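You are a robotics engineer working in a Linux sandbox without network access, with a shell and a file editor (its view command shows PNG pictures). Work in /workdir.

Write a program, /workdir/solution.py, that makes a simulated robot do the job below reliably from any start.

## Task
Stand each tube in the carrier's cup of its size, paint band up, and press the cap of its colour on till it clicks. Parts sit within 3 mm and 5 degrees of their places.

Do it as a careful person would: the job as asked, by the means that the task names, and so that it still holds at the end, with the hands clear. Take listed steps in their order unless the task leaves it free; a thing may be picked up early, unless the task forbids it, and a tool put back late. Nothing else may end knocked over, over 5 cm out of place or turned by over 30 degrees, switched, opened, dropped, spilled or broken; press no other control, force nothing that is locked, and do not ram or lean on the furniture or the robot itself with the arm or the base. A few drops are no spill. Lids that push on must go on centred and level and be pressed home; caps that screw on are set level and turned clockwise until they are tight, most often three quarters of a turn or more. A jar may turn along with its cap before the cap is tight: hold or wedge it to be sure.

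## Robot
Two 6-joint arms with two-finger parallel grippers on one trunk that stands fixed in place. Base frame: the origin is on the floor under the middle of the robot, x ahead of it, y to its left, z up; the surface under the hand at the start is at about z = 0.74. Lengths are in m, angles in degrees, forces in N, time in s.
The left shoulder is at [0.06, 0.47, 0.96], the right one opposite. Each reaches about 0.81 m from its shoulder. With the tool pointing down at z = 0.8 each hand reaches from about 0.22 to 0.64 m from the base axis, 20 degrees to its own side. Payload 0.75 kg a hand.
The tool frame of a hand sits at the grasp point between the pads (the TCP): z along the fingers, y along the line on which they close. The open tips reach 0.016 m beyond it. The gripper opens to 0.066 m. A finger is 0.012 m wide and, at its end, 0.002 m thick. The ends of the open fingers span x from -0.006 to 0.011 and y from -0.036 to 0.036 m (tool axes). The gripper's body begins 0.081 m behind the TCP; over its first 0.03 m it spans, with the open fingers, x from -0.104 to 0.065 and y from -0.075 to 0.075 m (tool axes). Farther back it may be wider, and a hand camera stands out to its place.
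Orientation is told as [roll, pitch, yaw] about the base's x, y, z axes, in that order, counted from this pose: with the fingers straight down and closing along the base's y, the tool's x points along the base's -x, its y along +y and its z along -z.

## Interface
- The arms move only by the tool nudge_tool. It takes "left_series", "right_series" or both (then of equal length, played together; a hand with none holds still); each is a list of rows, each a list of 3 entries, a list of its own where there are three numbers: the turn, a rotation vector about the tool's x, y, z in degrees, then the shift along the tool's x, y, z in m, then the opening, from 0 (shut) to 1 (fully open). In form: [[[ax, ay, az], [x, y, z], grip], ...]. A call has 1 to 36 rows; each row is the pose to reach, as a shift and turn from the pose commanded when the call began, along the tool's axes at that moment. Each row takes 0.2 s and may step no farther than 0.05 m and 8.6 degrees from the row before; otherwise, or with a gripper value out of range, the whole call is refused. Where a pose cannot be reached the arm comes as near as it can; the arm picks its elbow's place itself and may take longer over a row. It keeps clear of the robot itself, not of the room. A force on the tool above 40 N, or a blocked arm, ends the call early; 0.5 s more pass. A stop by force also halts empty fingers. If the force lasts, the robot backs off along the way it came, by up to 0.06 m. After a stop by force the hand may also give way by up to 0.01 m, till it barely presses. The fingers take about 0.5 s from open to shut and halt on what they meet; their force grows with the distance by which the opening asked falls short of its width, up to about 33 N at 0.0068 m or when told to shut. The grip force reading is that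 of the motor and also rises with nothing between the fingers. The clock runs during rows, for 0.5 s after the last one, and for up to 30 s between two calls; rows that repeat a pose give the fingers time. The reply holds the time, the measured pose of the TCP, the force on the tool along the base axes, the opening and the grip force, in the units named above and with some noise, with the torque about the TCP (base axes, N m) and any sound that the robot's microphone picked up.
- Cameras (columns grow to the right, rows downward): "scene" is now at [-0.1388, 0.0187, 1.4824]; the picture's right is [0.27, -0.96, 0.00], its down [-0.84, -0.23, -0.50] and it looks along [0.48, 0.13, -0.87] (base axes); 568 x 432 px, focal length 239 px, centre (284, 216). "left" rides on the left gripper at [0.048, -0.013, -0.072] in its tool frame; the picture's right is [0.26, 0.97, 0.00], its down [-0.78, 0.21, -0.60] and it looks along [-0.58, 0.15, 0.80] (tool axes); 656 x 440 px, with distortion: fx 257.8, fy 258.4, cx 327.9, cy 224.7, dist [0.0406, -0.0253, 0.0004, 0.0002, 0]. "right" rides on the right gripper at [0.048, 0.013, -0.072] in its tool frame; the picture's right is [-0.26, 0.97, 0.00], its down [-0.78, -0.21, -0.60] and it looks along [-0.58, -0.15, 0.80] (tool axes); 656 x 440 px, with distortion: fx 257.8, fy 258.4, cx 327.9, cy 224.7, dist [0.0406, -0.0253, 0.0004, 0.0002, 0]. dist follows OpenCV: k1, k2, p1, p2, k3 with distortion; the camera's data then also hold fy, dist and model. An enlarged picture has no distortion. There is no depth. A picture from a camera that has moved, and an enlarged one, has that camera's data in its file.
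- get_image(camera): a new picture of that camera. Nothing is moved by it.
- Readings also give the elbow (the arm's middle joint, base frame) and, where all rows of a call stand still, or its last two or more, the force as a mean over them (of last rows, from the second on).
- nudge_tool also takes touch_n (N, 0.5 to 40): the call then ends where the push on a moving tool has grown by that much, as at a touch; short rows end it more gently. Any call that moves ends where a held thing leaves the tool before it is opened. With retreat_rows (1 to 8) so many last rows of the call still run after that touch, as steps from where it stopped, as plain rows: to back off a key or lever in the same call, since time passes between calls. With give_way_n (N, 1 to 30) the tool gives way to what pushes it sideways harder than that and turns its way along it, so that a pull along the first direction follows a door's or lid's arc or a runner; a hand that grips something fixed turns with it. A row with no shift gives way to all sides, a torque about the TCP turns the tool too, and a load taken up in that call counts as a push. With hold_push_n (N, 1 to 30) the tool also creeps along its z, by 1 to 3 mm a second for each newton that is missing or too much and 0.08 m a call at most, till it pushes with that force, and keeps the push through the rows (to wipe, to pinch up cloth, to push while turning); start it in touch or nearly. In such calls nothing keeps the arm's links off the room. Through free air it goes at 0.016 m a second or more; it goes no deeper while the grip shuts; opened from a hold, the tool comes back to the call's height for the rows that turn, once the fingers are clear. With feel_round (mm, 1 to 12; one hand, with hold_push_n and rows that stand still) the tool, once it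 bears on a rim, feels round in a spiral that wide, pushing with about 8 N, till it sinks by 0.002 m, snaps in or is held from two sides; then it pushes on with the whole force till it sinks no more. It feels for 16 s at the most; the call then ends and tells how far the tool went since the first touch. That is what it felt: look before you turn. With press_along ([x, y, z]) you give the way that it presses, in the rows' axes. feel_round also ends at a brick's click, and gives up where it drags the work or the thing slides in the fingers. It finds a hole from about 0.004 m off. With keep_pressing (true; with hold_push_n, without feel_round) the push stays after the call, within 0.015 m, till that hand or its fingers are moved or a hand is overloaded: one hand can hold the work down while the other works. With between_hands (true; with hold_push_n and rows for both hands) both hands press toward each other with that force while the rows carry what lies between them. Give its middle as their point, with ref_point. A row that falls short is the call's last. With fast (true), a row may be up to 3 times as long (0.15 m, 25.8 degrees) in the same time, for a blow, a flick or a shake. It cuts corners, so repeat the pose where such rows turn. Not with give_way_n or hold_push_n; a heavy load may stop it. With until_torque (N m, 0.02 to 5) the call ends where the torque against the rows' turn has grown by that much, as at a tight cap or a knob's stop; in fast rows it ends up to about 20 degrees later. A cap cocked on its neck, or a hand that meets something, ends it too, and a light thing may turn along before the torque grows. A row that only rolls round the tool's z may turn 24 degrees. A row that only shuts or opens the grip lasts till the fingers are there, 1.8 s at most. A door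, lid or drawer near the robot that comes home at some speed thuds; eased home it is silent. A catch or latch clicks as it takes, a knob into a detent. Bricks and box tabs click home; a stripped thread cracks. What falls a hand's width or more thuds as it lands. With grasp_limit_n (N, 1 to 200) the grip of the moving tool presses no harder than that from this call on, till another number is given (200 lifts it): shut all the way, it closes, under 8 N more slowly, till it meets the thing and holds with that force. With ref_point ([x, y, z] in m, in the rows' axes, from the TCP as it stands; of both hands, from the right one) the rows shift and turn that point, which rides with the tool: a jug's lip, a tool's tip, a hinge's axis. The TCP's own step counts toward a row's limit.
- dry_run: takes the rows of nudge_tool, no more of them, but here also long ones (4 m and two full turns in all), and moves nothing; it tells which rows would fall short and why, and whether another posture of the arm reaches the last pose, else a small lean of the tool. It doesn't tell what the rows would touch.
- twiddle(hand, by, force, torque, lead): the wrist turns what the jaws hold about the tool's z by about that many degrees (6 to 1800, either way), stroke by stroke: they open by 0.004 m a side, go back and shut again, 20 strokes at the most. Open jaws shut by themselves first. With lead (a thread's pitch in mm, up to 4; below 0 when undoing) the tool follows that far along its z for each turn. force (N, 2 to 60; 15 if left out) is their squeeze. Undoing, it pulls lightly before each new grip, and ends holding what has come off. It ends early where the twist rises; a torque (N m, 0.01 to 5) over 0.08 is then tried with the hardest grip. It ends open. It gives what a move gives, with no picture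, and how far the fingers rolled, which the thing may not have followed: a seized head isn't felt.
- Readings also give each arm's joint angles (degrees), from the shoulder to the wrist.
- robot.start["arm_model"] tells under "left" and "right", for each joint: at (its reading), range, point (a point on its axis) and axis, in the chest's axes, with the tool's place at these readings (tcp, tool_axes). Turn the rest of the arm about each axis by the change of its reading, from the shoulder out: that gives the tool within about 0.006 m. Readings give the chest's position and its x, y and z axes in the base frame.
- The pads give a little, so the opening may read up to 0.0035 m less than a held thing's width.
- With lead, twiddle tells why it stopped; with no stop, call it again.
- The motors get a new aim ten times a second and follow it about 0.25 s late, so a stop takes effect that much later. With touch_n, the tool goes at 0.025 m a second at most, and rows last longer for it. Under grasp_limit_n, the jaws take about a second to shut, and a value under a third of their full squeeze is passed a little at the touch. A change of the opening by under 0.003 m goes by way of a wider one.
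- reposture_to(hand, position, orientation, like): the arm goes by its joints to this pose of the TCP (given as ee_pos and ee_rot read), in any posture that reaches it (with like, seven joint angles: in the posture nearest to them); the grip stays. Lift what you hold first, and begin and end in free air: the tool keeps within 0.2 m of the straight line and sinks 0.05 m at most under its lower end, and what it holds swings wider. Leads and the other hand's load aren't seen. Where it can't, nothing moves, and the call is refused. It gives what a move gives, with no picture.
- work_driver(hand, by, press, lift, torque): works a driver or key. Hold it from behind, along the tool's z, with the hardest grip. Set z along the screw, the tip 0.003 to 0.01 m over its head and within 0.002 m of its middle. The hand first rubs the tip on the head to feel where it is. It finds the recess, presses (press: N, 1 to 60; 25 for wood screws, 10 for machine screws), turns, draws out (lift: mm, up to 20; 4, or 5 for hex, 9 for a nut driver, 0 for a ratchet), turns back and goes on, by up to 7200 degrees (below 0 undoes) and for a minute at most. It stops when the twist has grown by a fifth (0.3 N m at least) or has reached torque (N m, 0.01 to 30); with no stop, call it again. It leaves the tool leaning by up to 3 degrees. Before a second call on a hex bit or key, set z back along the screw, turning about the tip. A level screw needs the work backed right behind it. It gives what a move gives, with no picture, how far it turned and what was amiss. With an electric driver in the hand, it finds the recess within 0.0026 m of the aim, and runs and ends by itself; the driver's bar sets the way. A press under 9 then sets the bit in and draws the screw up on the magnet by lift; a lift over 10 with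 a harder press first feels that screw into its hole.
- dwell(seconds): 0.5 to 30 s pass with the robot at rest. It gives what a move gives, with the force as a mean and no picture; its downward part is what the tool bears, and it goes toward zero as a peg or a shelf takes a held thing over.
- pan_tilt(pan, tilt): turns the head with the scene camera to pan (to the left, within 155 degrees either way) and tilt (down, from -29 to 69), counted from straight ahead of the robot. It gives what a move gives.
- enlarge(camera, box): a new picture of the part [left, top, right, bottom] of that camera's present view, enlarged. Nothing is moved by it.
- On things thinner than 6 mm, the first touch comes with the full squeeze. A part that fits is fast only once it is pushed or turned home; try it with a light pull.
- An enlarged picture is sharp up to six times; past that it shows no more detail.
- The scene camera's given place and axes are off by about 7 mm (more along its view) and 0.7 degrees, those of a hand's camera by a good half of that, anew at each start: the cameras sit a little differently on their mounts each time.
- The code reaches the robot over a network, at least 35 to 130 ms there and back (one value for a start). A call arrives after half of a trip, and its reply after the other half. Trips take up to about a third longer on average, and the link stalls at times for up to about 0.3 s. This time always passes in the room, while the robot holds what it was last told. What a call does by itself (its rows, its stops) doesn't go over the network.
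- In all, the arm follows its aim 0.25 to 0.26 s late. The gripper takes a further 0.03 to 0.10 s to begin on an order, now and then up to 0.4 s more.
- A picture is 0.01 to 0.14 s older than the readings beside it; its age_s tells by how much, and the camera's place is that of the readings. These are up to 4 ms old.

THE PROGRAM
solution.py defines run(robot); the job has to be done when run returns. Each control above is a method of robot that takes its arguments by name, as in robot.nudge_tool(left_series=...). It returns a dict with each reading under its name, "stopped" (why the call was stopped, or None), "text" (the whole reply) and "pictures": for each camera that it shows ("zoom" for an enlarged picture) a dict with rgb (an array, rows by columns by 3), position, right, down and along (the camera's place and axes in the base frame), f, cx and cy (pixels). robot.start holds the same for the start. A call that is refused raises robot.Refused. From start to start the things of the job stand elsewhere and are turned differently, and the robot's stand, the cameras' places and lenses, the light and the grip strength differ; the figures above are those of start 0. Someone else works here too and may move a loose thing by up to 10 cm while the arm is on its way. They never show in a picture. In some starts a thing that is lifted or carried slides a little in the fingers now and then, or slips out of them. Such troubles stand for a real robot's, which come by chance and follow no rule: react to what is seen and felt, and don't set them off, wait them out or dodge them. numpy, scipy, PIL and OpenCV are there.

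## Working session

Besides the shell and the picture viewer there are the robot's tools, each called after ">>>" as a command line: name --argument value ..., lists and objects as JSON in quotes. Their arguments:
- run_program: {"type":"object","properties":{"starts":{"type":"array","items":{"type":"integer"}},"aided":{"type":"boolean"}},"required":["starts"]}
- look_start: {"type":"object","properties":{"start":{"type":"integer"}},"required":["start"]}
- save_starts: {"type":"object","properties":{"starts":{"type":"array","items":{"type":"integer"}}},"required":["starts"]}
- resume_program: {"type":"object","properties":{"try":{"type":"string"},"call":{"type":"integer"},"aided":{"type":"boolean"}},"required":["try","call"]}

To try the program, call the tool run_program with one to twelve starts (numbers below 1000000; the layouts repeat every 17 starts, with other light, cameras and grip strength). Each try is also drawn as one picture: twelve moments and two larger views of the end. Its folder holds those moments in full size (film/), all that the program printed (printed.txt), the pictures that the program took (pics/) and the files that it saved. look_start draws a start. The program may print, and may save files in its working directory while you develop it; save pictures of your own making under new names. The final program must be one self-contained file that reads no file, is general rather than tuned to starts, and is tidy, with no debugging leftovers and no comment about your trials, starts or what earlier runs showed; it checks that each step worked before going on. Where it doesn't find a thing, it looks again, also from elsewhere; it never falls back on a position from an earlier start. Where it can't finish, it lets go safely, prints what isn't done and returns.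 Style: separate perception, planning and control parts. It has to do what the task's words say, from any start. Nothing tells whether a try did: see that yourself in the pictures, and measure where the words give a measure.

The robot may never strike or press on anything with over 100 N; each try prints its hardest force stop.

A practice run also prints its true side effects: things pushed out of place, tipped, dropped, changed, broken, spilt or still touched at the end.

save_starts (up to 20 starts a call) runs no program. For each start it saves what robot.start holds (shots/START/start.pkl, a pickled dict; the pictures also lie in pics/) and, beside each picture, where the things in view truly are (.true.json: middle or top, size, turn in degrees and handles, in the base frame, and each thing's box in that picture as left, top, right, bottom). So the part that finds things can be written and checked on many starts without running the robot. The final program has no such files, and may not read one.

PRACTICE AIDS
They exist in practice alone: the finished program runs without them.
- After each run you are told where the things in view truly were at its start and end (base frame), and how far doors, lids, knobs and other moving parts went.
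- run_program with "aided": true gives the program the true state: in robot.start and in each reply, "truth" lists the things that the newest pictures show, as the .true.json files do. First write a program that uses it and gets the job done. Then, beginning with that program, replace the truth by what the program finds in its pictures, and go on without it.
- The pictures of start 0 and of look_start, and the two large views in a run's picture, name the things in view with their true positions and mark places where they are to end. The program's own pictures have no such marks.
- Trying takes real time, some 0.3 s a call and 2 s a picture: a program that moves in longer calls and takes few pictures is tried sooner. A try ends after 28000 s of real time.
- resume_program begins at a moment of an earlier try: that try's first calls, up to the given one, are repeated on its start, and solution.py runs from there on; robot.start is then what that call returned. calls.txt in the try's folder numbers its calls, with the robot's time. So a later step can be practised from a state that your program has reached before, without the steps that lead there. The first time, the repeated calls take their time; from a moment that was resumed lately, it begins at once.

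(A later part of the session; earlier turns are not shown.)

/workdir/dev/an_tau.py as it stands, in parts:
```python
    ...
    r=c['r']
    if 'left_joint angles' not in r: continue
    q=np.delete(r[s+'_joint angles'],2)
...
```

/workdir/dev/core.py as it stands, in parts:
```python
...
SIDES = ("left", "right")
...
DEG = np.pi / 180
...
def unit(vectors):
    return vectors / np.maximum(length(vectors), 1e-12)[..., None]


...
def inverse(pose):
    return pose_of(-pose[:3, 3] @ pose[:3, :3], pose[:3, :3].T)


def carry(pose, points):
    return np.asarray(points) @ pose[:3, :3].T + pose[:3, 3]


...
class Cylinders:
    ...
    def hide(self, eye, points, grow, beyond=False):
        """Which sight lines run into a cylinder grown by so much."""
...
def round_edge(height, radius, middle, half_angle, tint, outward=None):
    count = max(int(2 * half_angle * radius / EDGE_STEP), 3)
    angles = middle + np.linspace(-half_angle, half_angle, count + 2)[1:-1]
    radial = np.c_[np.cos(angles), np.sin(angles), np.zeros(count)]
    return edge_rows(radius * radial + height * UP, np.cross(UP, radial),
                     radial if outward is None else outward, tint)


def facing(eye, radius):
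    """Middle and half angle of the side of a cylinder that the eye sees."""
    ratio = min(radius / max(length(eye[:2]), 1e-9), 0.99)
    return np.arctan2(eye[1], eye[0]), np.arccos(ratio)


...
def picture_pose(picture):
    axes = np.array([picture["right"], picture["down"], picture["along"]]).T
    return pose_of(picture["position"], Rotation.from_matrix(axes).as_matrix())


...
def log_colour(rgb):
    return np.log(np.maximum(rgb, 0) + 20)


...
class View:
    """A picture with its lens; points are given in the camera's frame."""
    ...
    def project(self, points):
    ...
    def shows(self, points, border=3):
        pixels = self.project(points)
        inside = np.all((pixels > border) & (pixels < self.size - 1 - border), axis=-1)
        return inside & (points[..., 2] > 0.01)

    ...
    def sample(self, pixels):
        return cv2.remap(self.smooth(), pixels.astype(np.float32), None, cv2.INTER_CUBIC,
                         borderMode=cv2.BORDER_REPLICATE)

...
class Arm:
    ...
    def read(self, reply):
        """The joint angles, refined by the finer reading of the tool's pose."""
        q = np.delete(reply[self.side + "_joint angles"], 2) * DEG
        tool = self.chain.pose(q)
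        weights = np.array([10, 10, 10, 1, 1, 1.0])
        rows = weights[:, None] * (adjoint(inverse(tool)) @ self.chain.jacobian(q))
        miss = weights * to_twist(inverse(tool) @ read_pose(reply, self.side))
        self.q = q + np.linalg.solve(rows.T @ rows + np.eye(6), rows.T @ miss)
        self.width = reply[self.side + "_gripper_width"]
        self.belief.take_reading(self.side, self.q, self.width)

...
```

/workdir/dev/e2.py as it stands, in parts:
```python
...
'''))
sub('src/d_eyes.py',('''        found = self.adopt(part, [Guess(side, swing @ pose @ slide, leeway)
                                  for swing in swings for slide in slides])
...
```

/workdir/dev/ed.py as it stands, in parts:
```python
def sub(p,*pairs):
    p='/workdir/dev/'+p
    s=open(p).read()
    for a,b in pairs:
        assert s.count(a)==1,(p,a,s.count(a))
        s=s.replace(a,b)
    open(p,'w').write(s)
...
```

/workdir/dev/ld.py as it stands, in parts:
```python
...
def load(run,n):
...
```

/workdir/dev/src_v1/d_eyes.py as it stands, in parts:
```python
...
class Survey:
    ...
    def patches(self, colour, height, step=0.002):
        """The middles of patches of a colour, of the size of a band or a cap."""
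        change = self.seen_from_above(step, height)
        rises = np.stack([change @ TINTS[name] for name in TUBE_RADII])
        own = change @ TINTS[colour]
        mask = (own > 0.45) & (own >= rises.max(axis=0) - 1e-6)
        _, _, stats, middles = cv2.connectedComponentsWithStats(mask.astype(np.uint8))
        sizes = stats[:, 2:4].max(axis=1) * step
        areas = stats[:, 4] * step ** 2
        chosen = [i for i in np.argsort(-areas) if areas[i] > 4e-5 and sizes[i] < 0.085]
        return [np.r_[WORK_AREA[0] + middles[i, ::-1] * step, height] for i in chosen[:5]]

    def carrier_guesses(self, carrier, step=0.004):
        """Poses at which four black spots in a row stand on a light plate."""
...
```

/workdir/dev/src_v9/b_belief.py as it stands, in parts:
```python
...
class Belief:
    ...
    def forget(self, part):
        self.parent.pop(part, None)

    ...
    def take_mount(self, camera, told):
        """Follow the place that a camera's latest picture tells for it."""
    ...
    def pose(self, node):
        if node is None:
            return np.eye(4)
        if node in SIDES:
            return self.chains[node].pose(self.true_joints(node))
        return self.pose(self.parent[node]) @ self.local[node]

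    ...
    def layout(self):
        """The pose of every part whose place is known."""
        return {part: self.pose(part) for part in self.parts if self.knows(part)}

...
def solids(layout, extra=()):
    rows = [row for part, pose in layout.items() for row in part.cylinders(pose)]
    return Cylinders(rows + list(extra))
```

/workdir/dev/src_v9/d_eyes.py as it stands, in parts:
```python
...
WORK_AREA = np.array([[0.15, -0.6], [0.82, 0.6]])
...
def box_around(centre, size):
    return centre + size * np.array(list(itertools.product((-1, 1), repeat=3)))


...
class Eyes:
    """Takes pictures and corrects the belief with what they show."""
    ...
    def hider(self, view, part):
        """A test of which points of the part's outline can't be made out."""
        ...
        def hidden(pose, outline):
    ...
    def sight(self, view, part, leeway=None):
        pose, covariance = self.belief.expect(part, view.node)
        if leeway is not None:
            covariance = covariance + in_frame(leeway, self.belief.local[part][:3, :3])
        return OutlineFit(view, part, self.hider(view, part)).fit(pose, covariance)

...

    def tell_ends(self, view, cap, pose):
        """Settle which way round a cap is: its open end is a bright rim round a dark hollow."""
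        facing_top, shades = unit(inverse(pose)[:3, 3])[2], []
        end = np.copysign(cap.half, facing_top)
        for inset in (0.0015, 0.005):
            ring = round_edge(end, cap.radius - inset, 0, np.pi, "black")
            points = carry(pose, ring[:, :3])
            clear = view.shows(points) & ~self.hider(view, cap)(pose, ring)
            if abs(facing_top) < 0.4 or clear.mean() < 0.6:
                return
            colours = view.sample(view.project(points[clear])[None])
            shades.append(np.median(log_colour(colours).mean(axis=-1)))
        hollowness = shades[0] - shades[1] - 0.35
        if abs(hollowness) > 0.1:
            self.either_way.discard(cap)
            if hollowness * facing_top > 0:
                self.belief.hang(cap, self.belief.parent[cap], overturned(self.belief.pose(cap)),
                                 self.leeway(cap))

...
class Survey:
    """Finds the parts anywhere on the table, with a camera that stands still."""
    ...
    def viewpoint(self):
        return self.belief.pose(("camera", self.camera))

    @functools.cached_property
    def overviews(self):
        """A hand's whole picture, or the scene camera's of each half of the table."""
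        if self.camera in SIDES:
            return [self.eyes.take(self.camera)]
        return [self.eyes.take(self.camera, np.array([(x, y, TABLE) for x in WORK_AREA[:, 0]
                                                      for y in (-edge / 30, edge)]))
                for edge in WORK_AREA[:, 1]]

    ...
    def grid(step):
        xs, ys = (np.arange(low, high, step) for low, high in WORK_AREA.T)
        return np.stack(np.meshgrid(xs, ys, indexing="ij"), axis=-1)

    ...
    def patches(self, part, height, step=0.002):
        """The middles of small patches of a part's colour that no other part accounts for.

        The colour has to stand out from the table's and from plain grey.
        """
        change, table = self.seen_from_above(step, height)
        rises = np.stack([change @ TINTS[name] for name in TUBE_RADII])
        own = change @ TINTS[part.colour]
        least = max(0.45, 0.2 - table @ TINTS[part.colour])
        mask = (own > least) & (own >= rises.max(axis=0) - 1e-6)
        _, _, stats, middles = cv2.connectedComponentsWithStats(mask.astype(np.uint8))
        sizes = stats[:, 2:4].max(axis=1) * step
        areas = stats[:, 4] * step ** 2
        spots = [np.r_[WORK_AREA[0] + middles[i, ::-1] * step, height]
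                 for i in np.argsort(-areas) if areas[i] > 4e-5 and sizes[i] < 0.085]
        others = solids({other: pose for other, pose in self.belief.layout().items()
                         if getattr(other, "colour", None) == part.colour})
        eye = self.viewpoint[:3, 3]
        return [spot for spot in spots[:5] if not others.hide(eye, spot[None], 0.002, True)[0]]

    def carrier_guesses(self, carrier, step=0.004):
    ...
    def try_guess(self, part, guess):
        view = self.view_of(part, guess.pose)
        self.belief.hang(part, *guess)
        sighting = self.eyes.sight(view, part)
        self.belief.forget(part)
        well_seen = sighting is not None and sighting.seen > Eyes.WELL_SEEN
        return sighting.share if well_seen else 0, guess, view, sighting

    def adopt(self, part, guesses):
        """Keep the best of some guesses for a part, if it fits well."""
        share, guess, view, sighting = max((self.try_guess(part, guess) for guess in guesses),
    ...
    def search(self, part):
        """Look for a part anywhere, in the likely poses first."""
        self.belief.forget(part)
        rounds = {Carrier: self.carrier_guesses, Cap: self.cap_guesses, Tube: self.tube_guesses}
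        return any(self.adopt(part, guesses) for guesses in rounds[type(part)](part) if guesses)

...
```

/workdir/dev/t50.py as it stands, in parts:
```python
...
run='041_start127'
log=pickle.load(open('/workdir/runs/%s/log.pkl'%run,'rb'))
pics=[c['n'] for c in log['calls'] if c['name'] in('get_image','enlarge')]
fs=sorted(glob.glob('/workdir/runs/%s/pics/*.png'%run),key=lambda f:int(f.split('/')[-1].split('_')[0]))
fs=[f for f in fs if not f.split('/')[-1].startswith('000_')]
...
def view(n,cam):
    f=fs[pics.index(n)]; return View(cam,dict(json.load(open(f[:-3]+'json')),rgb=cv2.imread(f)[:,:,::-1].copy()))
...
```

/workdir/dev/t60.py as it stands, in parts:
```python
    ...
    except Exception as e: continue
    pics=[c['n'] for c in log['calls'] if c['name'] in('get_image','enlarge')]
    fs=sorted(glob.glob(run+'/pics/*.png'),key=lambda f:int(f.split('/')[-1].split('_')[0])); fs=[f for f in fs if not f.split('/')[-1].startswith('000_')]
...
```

```bash
cd /workdir/dev; cp -r src src_v10; cat > e20.py <<'EOF'
from ed import *
sub('src/d_eyes.py',
('''    def tell_ends(self, view, cap, pose):
        """Settle which way round a cap is: its open end is a bright rim round a dark hollow."""
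        facing_top, shades = unit(inverse(pose)[:3, 3])[2], []
        end = np.copysign(cap.half, facing_top)
        for inset in (0.0015, 0.005):
            ring = round_edge(end, cap.radius - inset, 0, np.pi, "black")
            points = carry(pose, ring[:, :3])
            clear = view.shows(points) & ~self.hider(view, cap)(pose, ring)
            if abs(facing_top) < 0.4 or clear.mean() < 0.6:
                return
            colours = view.sample(view.project(points[clear])[None])
            shades.append(np.median(log_colour(colours).mean(axis=-1)))
        hollowness = shades[0] - shades[1] - 0.35
        if abs(hollowness) > 0.1:
''','''    def shade(self, view, part, pose, line):
        """How strongly a line on a part shows its tint; not a number if it is hidden."""
        points = carry(pose, line[:, :3])
        clear = view.shows(points) & ~self.hider(view, part)(pose, line)
        if clear.mean() < 0.6:
            return np.nan
        return np.median(log_colour(view.sample(view.project(points[clear])[None])) @ line[0, 9:])

    def banded(self, view, tube, pose):
        """Whether a tube's band stands out from the steel on both sides of it."""
        middle, half_angle = facing(inverse(pose)[:3, 3], tube.radius)
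        arcs = (round_edge(height, tube.radius, middle, half_angle / 2, tube.colour)
                for height in (np.mean(tube.band), 0.051, 0.005, -0.03))
        band, *steel = (self.shade(view, tube, pose, arc) for arc in arcs)
        return band > np.fmax.reduce(steel) + 0.25

    def tell_ends(self, view, cap, pose):
        """Settle which way round a cap is: its open end is a bright rim round a dark hollow."""
        facing_top = unit(inverse(pose)[:3, 3])[2]
        end = np.copysign(cap.half, facing_top)
        rings = (round_edge(end, cap.radius - way, 0, np.pi, "black") for way in (0.0015, 0.005))
        rim, within = (self.shade(view, cap, pose, ring) for ring in rings)
        hollowness = within - rim - 0.35
        if abs(facing_top) > 0.4 and abs(hollowness) > 0.1:
'''),
('''        mask = (own > least) & (own >= rises.max(axis=0) - 1e-6)
''','''        mask = (own > least) & (own >= rises.max(axis=0) - 1e-6)
        others = solids({other: pose for other, pose in self.belief.layout().items()
                         if getattr(other, "colour", None) == part.colour})
        points = np.c_[self.grid(step)[mask], np.full(mask.sum(), height)]
        mask[mask] = ~others.hide(self.viewpoint[:3, 3], points, 0.004, beyond=True)
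'''),
('''        spots = [np.r_[WORK_AREA[0] + middles[i, ::-1] * step, height]
                 for i in np.argsort(-areas) if areas[i] > 4e-5 and sizes[i] < 0.085]
        others = solids({other: pose for other, pose in self.belief.layout().items()
                         if getattr(other, "colour", None) == part.colour})
        eye = self.viewpoint[:3, 3]
        return [spot for spot in spots[:5] if not others.hide(eye, spot[None], 0.002, True)[0]]
''','''        return [np.r_[WORK_AREA[0] + middles[i, ::-1] * step, height]
                for i in np.argsort(-areas) if areas[i] > 4e-5 and sizes[i] < 0.085][:5]
'''),
('''        sighting = self.eyes.sight(view, part)
        self.belief.forget(part)
        well_seen = sighting is not None and sighting.seen > Eyes.WELL_SEEN
        return sighting.share if well_seen else 0, guess, view, sighting
''','''        sighting = self.eyes.sight(view, part)
        valid = sighting is not None and sighting.seen > Eyes.WELL_SEEN
        self.belief.forget(part)
        if valid and isinstance(part, Tube) and guess.parent is None:
            valid = self.eyes.banded(view, part, sighting.pose)
        return sighting.share if valid else 0, guess, view, sighting
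'''))
EOF
python3 e20.py; python3 build.py clean; sed -n '/def forget/,/^$/p' src/b_belief.py; sed -n '/^def solids/,/^$/p' src/*.py
cat > t61.py <<'EOF'
"""offline search on the pictures of a run: t61.py RUN STATE PART n..."""
import sys,json,time
from ld import *
run,st,name=sys.argv[1:4]
log=pickle.load(open('/workdir/runs/%s/log.pkl'%run,'rb'))
calls={c['n']:c for c in log['calls']}
pics=[c['n'] for c in log['calls'] if c['name'] in('get_image','enlarge')]
fs=sorted(glob.glob('/workdir/runs/%s/pics/*.png'%run),key=lambda f:int(f.split('/')[-1].split('_')[0]))
fs=[f for f in fs if not f.split('/')[-1].startswith('000_')]
def pic(n): f=fs[pics.index(n)]; return dict(json.load(open(f[:-3]+'json')),rgb=cv2.imread(f)[:,:,::-1].copy())
if len(sys.argv)==4:
    print([(n,calls[n]['kw']) for n in pics if n>int(st)][:60]); sys.exit()
for group in sys.argv[4:]:
    ns=[int(x) for x in group.split(',')]; cam=calls[ns[0]]['kw']['camera']
    b,pl,S=load(run,int(st)); part={p.name:p for p in b.parts}[name]
    e=Eyes.__new__(Eyes); e.belief=b; e.missed=set(); e.either_way=set()
    last=[c for c in log['calls'] if c['n']<ns[0] and 'left_joint angles' in c['r']][-1]['r']
    for s in SIDES: b.joints[s]=np.delete(last[s+'_joint angles'],2)*DEG
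    if cam=='scene': b.take_mount(cam,picture_pose(pic(ns[0])))
    vs=[View(cam,pic(n)) for n in ns]
    s=Survey(e,cam); s.__dict__['overviews']=vs[:2] if cam=='scene' else vs
    def view_of(part,pose):
        return max(vs,key=lambda v:(v.shows(carry(inverse(s.viewpoint),box_around(pose[:3,3],0.05))).mean(),v.focal[0]))
    s.view_of=view_of; res=[]; tg=s.try_guess
    def tg2(p,g): r=tg(p,g); res.append(r); return r
    s.try_guess=tg2; t=time.time(); r=s.search(part)
    print(group,cam,r,'%.1fs'%(time.time()-t),len(res),b.pose(part)[:3,3] if r else '', 'best',max([x[0] for x in res],default=0),'raw',max([x[3].share for x in res if x[3] and x[3].seen>.3],default=0))
EOF
ls ../runs/047_start195/st | tr '\n' ' '; python3 t61.py 047_start195 210 "yellow tube"
```

```text
    def forget(self, part):
        self.parent.pop(part, None)

def solids(layout, extra=()):
    rows = [row for part, pose in layout.items() for row in part.cylinders(pose)]
    return Cylinders(rows + list(extra))

0000.pkl 0157.pkl 0173.pkl 0202.pkl 0210.pkl 0247.pkl 0262.pkl 0311.pkl 0322.pkl 0398.pkl 0414.pkl 0460.pkl 0484.pkl 0540.pkl 0566.pkl 0611.pkl 0634.pkl 0696.pkl 0718.pkl 0738.pkl 0791.pkl 0835.pkl 0853.pkl 0897.pkl 0915.pkl 0974.pkl 0999.pkl 1045.pkl 1056.pkl 1092.pkl 1103.pkl 1138.pkl 1151.pkl 1186.pkl 1201.pkl 1239.pkl 1250.pkl 1278.pkl 1282.pkl 1310.pkl 1314.pkl 1342.pkl 1346.pkl 1375.pkl [(221, {'camera': 'scene'}), (222, {'camera': 'scene', 'box': [229, 166, 336, 248]}), (223, {'camera': 'scene', 'box': [275, 155, 486, 316]}), (224, {'camera': 'scene', 'box': [78, 154, 289, 314]}), (225, {'camera': 'scene', 'box': [248, 137, 342, 209]}), (226, {'camera': 'scene', 'box': [169, 200, 264, 272]}), (227, {'camera': 'scene', 'box': [112, 199, 207, 271]}), (228, {'camera': 'scene', 'box':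 [274, 234, 369, 306]}), (229, {'camera': 'scene', 'box': [262, 208, 356, 280]}), (230, {'camera': 'scene', 'box': [226, 222, 321, 294]}), (233, {'camera': 'scene'}), (234, {'camera': 'scene', 'box': [289, 141, 547, 338]}), (235, {'camera': 'scene', 'box': [131, 121, 346, 284]}), (236, {'camera': 'scene', 'box': [303, 118, 398, 190]}), (239, {'camera': 'scene'}), (240, {'camera': 'scene', 'box': [221, 174, 440, 340]}), (241, {'camera': 'scene', 'box': [0, 190, 274, 399]}), (242, {'camera': 'scene', 'box': [193, 164, 287, 236]}), (247, {'camera': 'left'}), (254, {'camera': 'left'}), (257, {'camera': 'left'}), (260, {'camera': 'left'}), (272, {'camera': 'scene'}), (273, {'camera': 'scene', 'box': [229, 166, 336, 248]}), (274, {'camera': 'scene', 'box': [133, 135, 228, 207]}), (275, {'camera': 'scene', 'box': [275, 155, 486, 316]}), (276, {'camera': 'scene', 'box': [77, 154, 288, 314]}), (277, {'camera': 'scene', 'box': [248, 137, 342, 209]}), (278, {'camera': 'scene', 'box': [169, 200, 264, 272]}), (279, {'camera': 'scene', 'box': [112, 199, 207, 271]}), (280, {'camera': 'scene', 'box': [274, 234, 369, 306]}), (281, {'camera': 'scene', 'box': [261, 208, 356, 280]}), (282, {'camera': 'scene', 'box': [226, 222, 321, 294]}), (285, {'camera': 'scene'}), (286, {'camera': 'scene', 'box': [289, 141, 547, 338]}), (287, {'camera': 'scene', 'box': [131, 121, 346, 285]}), (288, {'camera': 'scene', 'box': [303, 118, 397, 190]}), (291, {'camera': 'scene'}), (292, {'camera': 'scene', 'box': [221, 174, 440, 341]}), (293, {'camera': 'scene', 'box': [0, 191, 274, 399]}), (294, {'camera': 'scene', 'box': [193, 164, 288, 236]}), (299, {'camera': 'left'}), (302, {'camera': 'left'}), (306, {'camera': 'left'}), (311, {'camera': 'left'}), (321, {'camera': 'left'}), (322, {'camera': 'left'}), (332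, {'camera': 'scene'}), (333, {'camera': 'scene', 'box': [229, 166, 337, 248]}), (334, {'camera': 'scene', 'box': [275, 155, 486, 316]}), (335, {'camera': 'scene', 'box': [78, 154, 289, 314]}), (336, {'camera': 'scene', 'box': [248, 137, 343, 209]}), (337, {'camera': 'scene', 'box': [169, 200, 264, 272]}), (338, {'camera': 'scene', 'box': [113, 199, 207, 271]}), (339, {'camera': 'scene', 'box': [274, 234, 369, 306]}), (340, {'camera': 'scene', 'box': [262, 208, 357, 280]}), (341, {'camera': 'scene', 'box': [227, 222, 321, 294]}), (344, {'camera': 'scene'}), (345, {'camera': 'scene', 'box': [289, 141, 548, 338]}), (346, {'camera': 'scene', 'box': [131, 120, 347, 284]})]
```

```bash
cd /workdir/dev; export OMP_NUM_THREADS=1 OPENBLAS_NUM_THREADS=1; python3 t61.py 047_start195 262 "yellow tube" 223,224,222,225 234,235,236 240,241,242 247 299 302 306 311 321 358 361 365 254 257
```

```text
223,224,222,225 scene True 1.2s 13 [ 0.48 -0.1   0.75] best 0.8793969849246231 raw 0.8793969849246231
234,235,236 scene True 1.1s 13 [ 0.48 -0.1   0.75] best 0.883248730964467 raw 0.883248730964467
240,241,242 scene False 2.2s 26  best 0.6556603773584906 raw 0.6556603773584906
247 left False 8.8s 100  best 0.44871794871794873 raw 0.7378640776699029
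299 left False 4.7s 52  best 0.3696969696969697 raw 0.5481927710843374
302 left True 9.4s 100 [ 0.47 -0.08  0.75] best 0.9071428571428571 raw 0.9071428571428571
306 left False 1.2s 26  best 0 raw 0.10638297872340426
311 left False 0.7s 65  best 0.09183673469387756 raw 0.09183673469387756
321 left False 2.5s 63  best 0 raw 0.7710843373493976
358 left False 5.9s 64  best 0.38497652582159625 raw 0.5852272727272727
361 left True 3.5s 37 [ 0.47 -0.1   0.75] best 0.916030534351145 raw 0.916030534351145
365 left False 2.4s 49  best 0 raw 0.40625
254 left False 4.2s 62  best 0.5849056603773585 raw 0.5943396226415094
257 left False 0.4s 1  best 0 raw 0
```

```bash
cd /workdir/dev; tail -5 t35.py; grep -n "MOVED\|STOP\|note\|carrier.*WIDE\|FAR\|far" ../runs/047_start190/out.txt | cut -c1-200
```

```text
        except Exception as e: print(run,'ERR',repr(e)); continue
        if res is None: continue
        s,a,b,c=res; rows.append((s['found'],s['missing'],s['wide'],a,b,c))
        print(run.split('/')[-1],'found %d missing %d wide %d  max %.1f relmax %.1f rms %.1f'%rows[-1],'%.0fs'%(time.time()-t),flush=True)
    print('mean',np.mean(rows,axis=0),'max',np.max(rows,axis=0))
79:110 [88s cpu 14] note_rack
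97:165 [155s cpu 23] note yellow tube there is no way to push
251:   ## no far place
278:     427 right carrier found WIDE n 343 share 0.84 sur 2.7 innov [ 4.93 -5.48  2.66] err [-2.56 -0.26  0.2 ] tilt 0/0.1
```

```bash
cd /workdir/dev; sed -n 80,100p ../runs/047_start190/out.txt | cut -c1-170; echo ...; sed -n 205,285p ../runs/047_start190/out.txt | cut -c1-170; python3 - <<'EOF'
import pickle
L=pickle.load(open('/workdir/runs/047_start190/log.pkl','rb'))
last=None
for c in L['calls']:
    for t in c['r'].get('truth',[]) or []:
        if t['name']=='tube carrier':
            k=(tuple(t['centre']),t['yaw'])
            if k!=last: print(c['n'],c['name'],k); last=k
            seen=c['n']
EOF
```

```text
110 [94s cpu 19] fetch yellow tube
110 [95s cpu 19] pick yellow tube 
113 [99s cpu 19] grasp yellow tube  
     123 left yellow tube found n 184 share 0.76 sur 1.4 innov [ 0.91 -1.7   0.32] err [-0.41  0.13 -0.93] tilt 90/89.9
      step 124 miss [ 0.58 -0.23  0.67] turn [ 0.04 -0.09  0.11] F [0.4, 0.6, 1.3]
     126 left yellow tube found n 174 share 0.67 sur 0.5 innov [-0.04  0.09  0.27] err [-0.39  0.09 -0.9 ] tilt 90/89.9
      step 127 miss [ 0.44 -0.95  0.93] turn [-0.14 -0.19 -0.07] F [2.2, 0.3, 2.4]
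     129 left yellow tube found n 165 share 0.79 sur 1.2 innov [-0.02 -0.22  0.39] err [-0.3  -0.16 -0.88] tilt 90/89.9
      step 130 miss [-1.03 -0.07 -0.59] turn [-0.05  0.33 -0.14] F [-2.7, 0.8, 0.2]
     135 left yellow tube found n 91 share 0.92 sur 1.3 innov [0.33 0.53 1.06] err [ 0.23 -0.73 -0.42] tilt 90/90.2
135 [120s cpu 23] set_down yellow tube 
     152 left yellow tube found n 88 share 0.94 sur 1.6 innov [-0.19  0.58  2.14] err [ 0.97 -3.02 -0.97] tilt 93/92.4
     155 left yellow tube found n 87 share 0.87 sur 0.4 innov [-0.07 -0.02  0.02] err [ 0.88 -3.61 -1.4 ] tilt 90/90.0
     158 left yellow tube found n 88 share 0.90 sur 1.7 innov [ 0.08  0.08 -0.04] err [ 0.89 -3.36 -2.15] tilt 90/89.8
159 [150s cpu 23] let_go left yellow tube   
     164 left yellow tube found n 177 share 0.78 sur 3.7 innov [ 1.01 -4.55 -9.23] err [ 1.09 -2.16  1.99] tilt 90/90.3
     165 scene yellow tube found n 171 share 0.90 sur 1.4 innov [-1.36  0.21 -1.64] err [ 0.1  -2.1   0.54] tilt 90/90.2
165 [155s cpu 23] note yellow tube there is no way to push
165 [155s cpu 23] take_stock
165 [155s cpu 23] back_off left
165 [155s cpu 23] back_off right
...
      runup 322 miss [0.68 0.05 2.65] dq [ 0.    0.28  3.28  0.43 -3.53 -0.6 ] q [36.88 59.52 33.96  6.95 42.16 -9.32]
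     323 right yellow tube found n 91 share 0.91 sur 1.5 innov [-0.49 -0.89  0.63] err [-2.76 -2.56 -0.05] tilt 0/0.3
     323 right yellow cap found n 23 share 0.65 sur 0.8 innov [-0.52 -0.62  0.21] err [-1.93 -3.12  0.64] tilt 4/0.9
     324 left yellow tube found n 130 share 0.85 sur 0.2 innov [0.03 0.03 0.07] err [-2.77 -2.57 -0.05] tilt 0/0.3
      poor 324 left yellow cap seen 0.79 share 0.43 surprise 0.9
     324 left yellow cap hidden n 46 share 0.43 sur 0.9 innov [-0.03  0.11  0.34] err [-1.92 -3.12  0.63] tilt 4/0.9
     325 scene yellow tube found n 106 share 0.93 sur 0.3 innov [-0.04  0.01 -0.03] err [-2.79 -2.57 -0.05] tilt 0/0.3
   => offset [0.68 0.52 5.38] sd [0.6  0.35 0.46] lean 0.9 local [ 2.06 -0.05 11.48] slant 44.3 F [0.9, 1.7, 1.3] w 24.6
325 [347s cpu 32] enter right yellow cap 
      sunk 326 yellow cap to -6.0 [ 2.35  1.77 -0.74] F [2.3, 2.4, 4.7]
     328 right yellow tube found n 80 share 0.80 sur 1.5 innov [0.24 0.47 0.43] err [-2.76 -3.54 -0.06] tilt 1/0.3
     328 right yellow cap found n 22 share 1.00 sur 0.6 innov [-0.48 -0.46  0.16] err [-3.05 -3.53 -0.17] tilt 4/0.6
      poor 329 left yellow tube seen 0.53 share 0.58 surprise 4.3
     329 left yellow tube found WIDE n 112 share 0.97 sur 1.3 innov [ 0.79 -0.11 -1.3 ] err [-2.51 -3.69 -0.36] tilt 1/2.4
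     329 left yellow cap found n 48 share 0.80 sur 2.0 innov [-0.14  3.23  2.52] err [-3.8  -1.89  1.07] tilt 4/1.2
     330 scene yellow tube found n 99 share 0.95 sur 2.9 innov [-0.04  0.78  1.44] err [-3.17 -4.11  0.62] tilt 1/1.2
   => offset [ 0.3   2.41 -0.81] sd [0.36 1.97 1.22] lean 1.4 local [ 2.37 -0.06 11.27] slant 47.4 F [2.4, 2.3, 5.7] w 24.6
      sunk 331 yellow cap to -6.0 [ -1.45   0.92 -10.25] F [-2.6, -2.1, 2.9]
     333 right yellow tube found n 82 share 0.94 sur 1.2 innov [-0.68  1.57  0.09] err [-3.07 -2.61  0.79] tilt 0/1.3
     333 right yellow cap found n 21 share 0.95 sur 0.4 innov [-0.04 -0.32  0.22] err [-2.29 -3.16  0.74] tilt 4/2.7
     334 left yellow tube found n 104 share 0.76 sur 2.9 innov [-0.42 -0.16  0.07] err [-3.28 -2.74  0.55] tilt 0/1.3
     334 left yellow cap found n 47 share 0.83 sur 1.3 innov [-0.05  0.56  0.13] err [-2.41 -3.03  1.16] tilt 4/4.5
     335 scene yellow tube found n 78 share 0.95 sur 1.7 innov [-0.16 -0.19 -0.31] err [-3.36 -2.65  0.46] tilt 0/1.3
   => offset [ -0.88  -0.68 -11.6 ] sd [0.22 0.25 0.27] lean 4.6 local [ 2.49 -0.06 11.24] slant 49.8 F [0.4, 0.5, 1.4] w 24.6
      sunk 336 yellow cap to -15.5 [ -0.61  -0.17 -12.5 ] F [1.7, 0.6, 2.3]
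     338 right yellow tube found n 81 share 0.95 sur 1.8 innov [0.34 0.23 0.21] err [-3.3  -3.54  0.53] tilt 1/1.4
     338 right yellow cap found n 21 share 0.90 sur 1.0 innov [-0.21 -0.46  0.67] err [-3.51 -2.97  1.03] tilt 4/3.9
     339 left yellow tube found n 104 share 0.95 sur 0.5 innov [ 0.03 -0.1  -0.08] err [-3.28 -3.55  0.6 ] tilt 1/1.4
     339 left yellow cap found n 48 share 0.83 sur 1.1 innov [ 0.54  0.69 -0.23] err [-3.05 -2.56  0.74] tilt 4/5.2
     340 scene yellow tube found n 71 share 0.97 sur 1.0 innov [ 0.16  0.05 -0.36] err [-3.34 -3.49  0.55] tilt 1/1.4
   => offset [ -0.73  -0.47 -13.12] sd [0.2  0.21 0.23] lean 5.3 local [ 2.22 -0.19 11.17] slant 50.6 F [1.4, 0.3, 2.1] w 24.6
340 [365s cpu 33] press right yellow cap  0
   ## heard 342 snap
343 [374s cpu 33] let_go right yellow cap yellow tube  
     348 right yellow cap found n 26 share 1.00 sur 2.4 innov [ 2.75 -1.45  0.78] err [-5.1  -2.63  0.47] tilt 0/2.0
     349 scene yellow cap found n 38 share 0.86 sur 1.5 innov [-0.31 -0.73  1.14] err [-4.8  -3.26  1.17] tilt 0/2.1
349 [379s cpu 33] fetch red tube
349 [379s cpu 33] pick red tube 
353 [382s cpu 33] grasp red tube  
     363 left red tube found n 185 share 0.88 sur 1.9 innov [ 1.14  0.33 -2.8 ] err [-1.62 -0.02 -0.78] tilt 90/90.3
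      step 364 miss [0.94 0.1  1.25] turn [-0.13 -0.35 -0.1 ] F [0.3, -0.7, 1.0]
     366 left red tube found n 173 share 0.86 sur 0.7 innov [ 0.2  -0.19 -0.18] err [-1.6  -0.04 -0.79] tilt 90/90.3
      step 367 miss [-0.25 -0.46  0.53] turn [-0.13  0.01 -0.08] F [1.4, -0.8, 0.3]
     369 left red tube found n 162 share 0.86 sur 0.6 innov [0.14 0.15 0.06] err [-1.57 -0.05 -0.79] tilt 90/90.3
      step 370 miss [-2.63  1.24 -1.41] turn [ 0.36  0.72 -0.28] F [-4.5, 1.4, 1.4]
     375 left red tube found n 101 share 0.94 sur 0.7 innov [0.41 0.44 0.55] err [-1.9   0.42  0.23] tilt 90/90.4
   ## no far place
375 [407s cpu 40] put_away left red tube
375 [416s cpu 48] set_down red tube 
     383 left red tube found n 97 share 0.96 sur 1.0 innov [0.18 0.21 1.84] err [-1.45 -0.07 -0.79] tilt 90/89.8
     386 left red tube found n 99 share 0.86 sur 1.2 innov [-0.17 -0.03  0.04] err [-1.97 -0.39 -0.22] tilt 90/90.0
     389 left red tube found n 99 share 0.72 sur 1.4 innov [-0.07 -0.03  0.2 ] err [-1.3  -0.28 -0.91] tilt 90/90.1
390 [450s cpu 49] let_go left red tube   
     395 left red tube found n 189 share 0.86 sur 2.8 innov [-3.97  4.47 -5.58] err [-0.55 -1.71  0.52] tilt 90/90.1
     396 scene red tube found n 157 share 0.88 sur 1.5 innov [-1.64  1.47 -0.31] err [-1.19 -0.98 -0.08] tilt 90/90.3
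396 [455s cpu 49] advance red tube
396 [455s cpu 49] fetch red tube
396 [455s cpu 49] pick red tube 
396 [455s cpu 49] grasp red tube  
     400 left red tube found n 185 share 0.83 sur 0.5 innov [ 0.02 -0.08 -0.3 ] err [-1.13 -0.99 -0.19] tilt 90/90.3
      step 401 miss [-0.5   0.74 -0.63] turn [ 0.23  0.16 -0.36] F [0.7, -0.3, 1.5]
     403 left red tube found n 175 share 0.83 sur 0.6 innov [-0.09  0.07 -0.1 ] err [-1.17 -0.95 -0.18] tilt 90/90.3
      step 404 miss [-0.22  0.32 -0.26] turn [-0.01 -0.06 -0.04] F [1.7, -1.2, 1.2]
     406 left red tube found n 162 share 0.79 sur 1.2 innov [-0.4  -0.04  0.19] err [-1.43 -0.89 -0.08] tilt 90/90.2
      step 407 miss [ 0.09  1.15 -0.66] turn [ 0.33 -0.03  0.26] F [-3.0, 3.1, 1.3]
     412 left red tube found n 107 share 0.93 sur 0.4 innov [-0.25 -0.07 -0.32] err [-1.09 -0.44  0.9 ] tilt 90/90.4
412 [470s cpu 49] advance red tube
412 [470s cpu 49] deliver left red tube
412 [470s cpu 49] stand red tube 
412 [470s cpu 49] mate red tube 
412 [470s cpu 49] take_places red tube 
     426 left red tube found n 107 share 0.94 sur 0.2 innov [-0.02  0.13  0.17] err [-1.72 -2.61  1.45] tilt 1/0.5
      poor 427 right carrier seen 0.64 share 0.52 surprise 5.9
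     427 right carrier found WIDE n 343 share 0.84 sur 2.7 innov [ 4.93 -5.48  2.66] err [-2.56 -0.26  0.2 ] tilt 0/0.1
     428 scene carrier found n 364 share 0.93 sur 0.6 innov [ 0.64 -1.89  0.69] err [-1.78 -1.18  0.2 ] tilt 0/0.1
     428 scene red tube found n 63 share 0.92 sur 0.6 innov [ 0.87  1.57 -0.93] err [-1.   -1.54  0.44] tilt 1/0.6
   => offset [ -4.28   6.48 109.34] sd [1.34 1.78 1.82] lean 0.6 local [11.64 -0.05  8.72] slant 71.7 F [1.2, -0.5, -0.7] w 23.9
430 [495s cpu 50] hover left red tube 
      runup 433 miss [-1.91 -1.4  -0.62] dq [ 0.    2.26 -0.18  4.52 -1.12 -4.84] q [ 38.58  52.34  69.81 -54.89 -21.71  47.04]
     434 left red tube found n 107 share 0.97 sur 0.5 innov [0.29 0.11 0.29] err [-1.93 -1.87 -0.49] tilt 0/0.1
     435 right carrier found n 320 share 0.87 sur 1.6 innov [-0.26  0.08  0.17] err [-1.72 -1.78  0.2 ] tilt 0/0.1
1 reposture_to ((0.534, -0.013, 0.763), -177.0)
341 nudge_tool ((0.535, -0.013, 0.763), -176.0)
342 nudge_tool ((0.538, -0.019, 0.763), -174.0)
343 reposture_to ((0.539, -0.019, 0.763), -174.0)
```

```bash
cd /workdir/dev; export OMP_NUM_THREADS=1 OPENBLAS_NUM_THREADS=1; (timeout 550 python3 t35.py 041 > a.txt 2>&1 &) ; timeout 550 python3 t35.py 036 043 044 047 > b.txt 2>&1; sleep 5; cat a.txt b.txt
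```

```text
041_start122 found 41 missing 0 wide 0  max 5.0 relmax 3.3 rms 2.3 14s
041_start124 found 41 missing 0 wide 0  max 3.9 relmax 2.4 rms 1.7 17s
041_start125 found 52 missing 0 wide 0  max 7.8 relmax 5.5 rms 3.6 15s
041_start126 found 53 missing 0 wide 0  max 5.0 relmax 2.9 rms 2.0 16s
041_start127 found 44 missing 0 wide 0  max 9.9 relmax 2.4 rms 1.5 17s
041_start128 found 42 missing 2 wide 0  max 5.8 relmax 3.2 rms 2.3 15s
041_start129 found 41 missing 0 wide 0  max 3.7 relmax 2.5 rms 1.7 19s
041_start131 found 42 missing 2 wide 1  max 8.2 relmax 3.0 rms 2.1 16s
041_start133 found 47 missing 0 wide 0  max 3.8 relmax 2.5 rms 1.8 14s
041_start140 found 24 missing 4 wide 0  max 7.7 relmax 5.1 rms 3.3 14s
041_start147 found 28 missing 1 wide 0  max 10.5 relmax 5.8 rms 4.1 15s
041_start157 found 24 missing 2 wide 2  max 11.3 relmax 5.5 rms 3.0 15s
mean [39.9  0.9  0.2  6.9  3.7  2.4] max [53.   4.   2.  11.3  5.8  4.1]
036_start102 found 52 missing 1 wide 4  max 9.2 relmax 4.8 rms 3.0 18s
036_start103 found 49 missing 2 wide 0  max 9.0 relmax 5.6 rms 2.8 15s
036_start105 found 39 missing 0 wide 0  max 4.3 relmax 3.3 rms 2.3 15s
036_start106 found 28 missing 0 wide 0  max 5.0 relmax 4.9 rms 3.1 15s
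036_start113 found 25 missing 0 wide 0  max 4.3 relmax 4.0 rms 3.0 14s
036_start116 found 42 missing 1 wide 1  max 5.8 relmax 2.6 rms 1.9 15s
043_start170 found 55 missing 1 wide 1  max 4.7 relmax 3.8 rms 2.3 18s
043_start171 found 48 missing 2 wide 1  max 7.0 relmax 3.3 rms 2.2 15s
043_start172 found 37 missing 0 wide 0  max 3.0 relmax 3.2 rms 1.8 14s
044_start171 found 48 missing 1 wide 0  max 7.1 relmax 3.1 rms 2.2 14s
044_start173 found 38 missing 1 wide 1  max 5.7 relmax 2.9 rms 1.9 15s
044_start174 found 28 missing 0 wide 2  max 10.3 relmax 8.1 rms 4.0 14s
044_start175 found 39 missing 0 wide 0  max 5.3 relmax 2.9 rms 2.0 17s
047_start188 found 60 missing 1 wide 0  max 208.1 relmax 186.8 rms 66.1 15s
047_start190 found 56 missing 3 wide 0  max 237.7 relmax 208.5 rms 73.7 16s
047_start194 found 73 missing 1 wide 0  max 260.5 relmax 232.3 rms 82.2 16s
047_start195 found 63 missing 1 wide 0  max 232.7 relmax 205.7 rms 72.7 16s
mean [45.9  0.9  0.6 60.  52.1 19.2] max [ 73.    3.    4.  260.5 232.3  82.2]
```

```bash
cd /workdir/dev; cat drop.py; echo -----; cat fake.py; echo -----; cat dbg2.py; grep -l "left the tool" ../runs/*/out.txt ../runs/*/printed.txt | cut -d/ -f3 | uniq | tr '\n' ' '
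```

```text
# practice only: let each part fall once, some moves after it was picked
DROP = dict(count=None, done=set())
def _picked(self, r, part, stance):
    DBG['limit'] = 16
    if 'rnd' not in DBG or DBG['n'] < DBG.get('lastpick', 0): DBG['rnd'] = np.random.default_rng(int(abs(DBG['start']['left_ee_pos'][0]) * 1e4) + int(DBG['start']['pictures']['scene']['f'] * 100)); DROP['done'] = set()
    DBG['lastpick'] = DBG['n']
    if part.name not in DROP['done'] and (DROP_KINDS in part.name):
        DROP.update(count=int(DBG['rnd'].integers(1, 7)), side=stance.side); DROP['done'].add(part.name)
wrap(Skills, 'pick', after=_picked)
def _sent(self, r, aim):
    if DROP['count'] is not None and self.side == DROP['side']:
        DROP['count'] -= 1
        if DROP['count'] <= 0 and self.belief.held_by(self.side):
            DROP['count'] = None
            say('   ## DROP', DBG['n'], self.belief.held_by(self.side).name, self.belief.pose(self.belief.held_by(self.side))[:3, 3].round(3) * 1000)
            self.set_fingers(self.width + 0.006); self.set_fingers(0); self.stopped = True
            raise Setback('practice drop')
wrap(Arm, 'send', after=_sent)
DROP_KINDS = 'tube'
-----

# practice only: spoil the belief of how a part sits in the hand; let some searches fail
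FAKE = dict(seen=[], blind=0)
def _fresh(self, r, robot): FAKE.update(seen=[], blind=0)
wrap(Job, '__init__', after=_fresh)
def _spoil(self, r, part, stance):
    if part.name in FAKE['seen']: return
    FAKE['seen'].append(part.name); k = len(FAKE['seen']); b = self.belief; side = stance.side
    pads = pose_of((PAD_X, 0, 0.005))
    if k in (1, 5):
        swing = pads @ pose_of(axes=rotation(0, (25 if k == 1 else -20) * DEG, 0)) @ inverse(pads)
        b.local[part] = swing @ b.local[part] @ pose_of((0.035 if k == 1 else -0.03) * UP)
        say('   ## SPOILT', part.name); self.look_at_load(side, part)
    if k in (2, 3):
        FAKE['blind'] = 2; say('   ## BLIND', part.name); self.eyes.miss(part)
wrap(Skills, 'pick', after=_spoil)
_search_hand = Survey.search_hand
def _maybe(self, side, part):
    if FAKE['blind']: FAKE['blind'] -= 1
    else: _search_hand(self, side, part)
    say('   search_hand', self.camera, part.name, part not in self.eyes.missed, err(self.belief, part))
Survey.search_hand = _maybe
-----
024_start37 025_start37 026_start40 027_start47 027_start53 028_start45 032_start89 036_start113 039_start123 041_start127 041_start157 042_start127 043_start170 044_start175 046_start178 047_start195 024_start37 025_start37 026_start40 027_start47 027_start53 028_start45 031_start86 031_start89 032_start89 036_start113 039_start123 041_start127 041_start157 042_start127 043_start170 044_start175 045_start178 046_start178 047_start195 
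```

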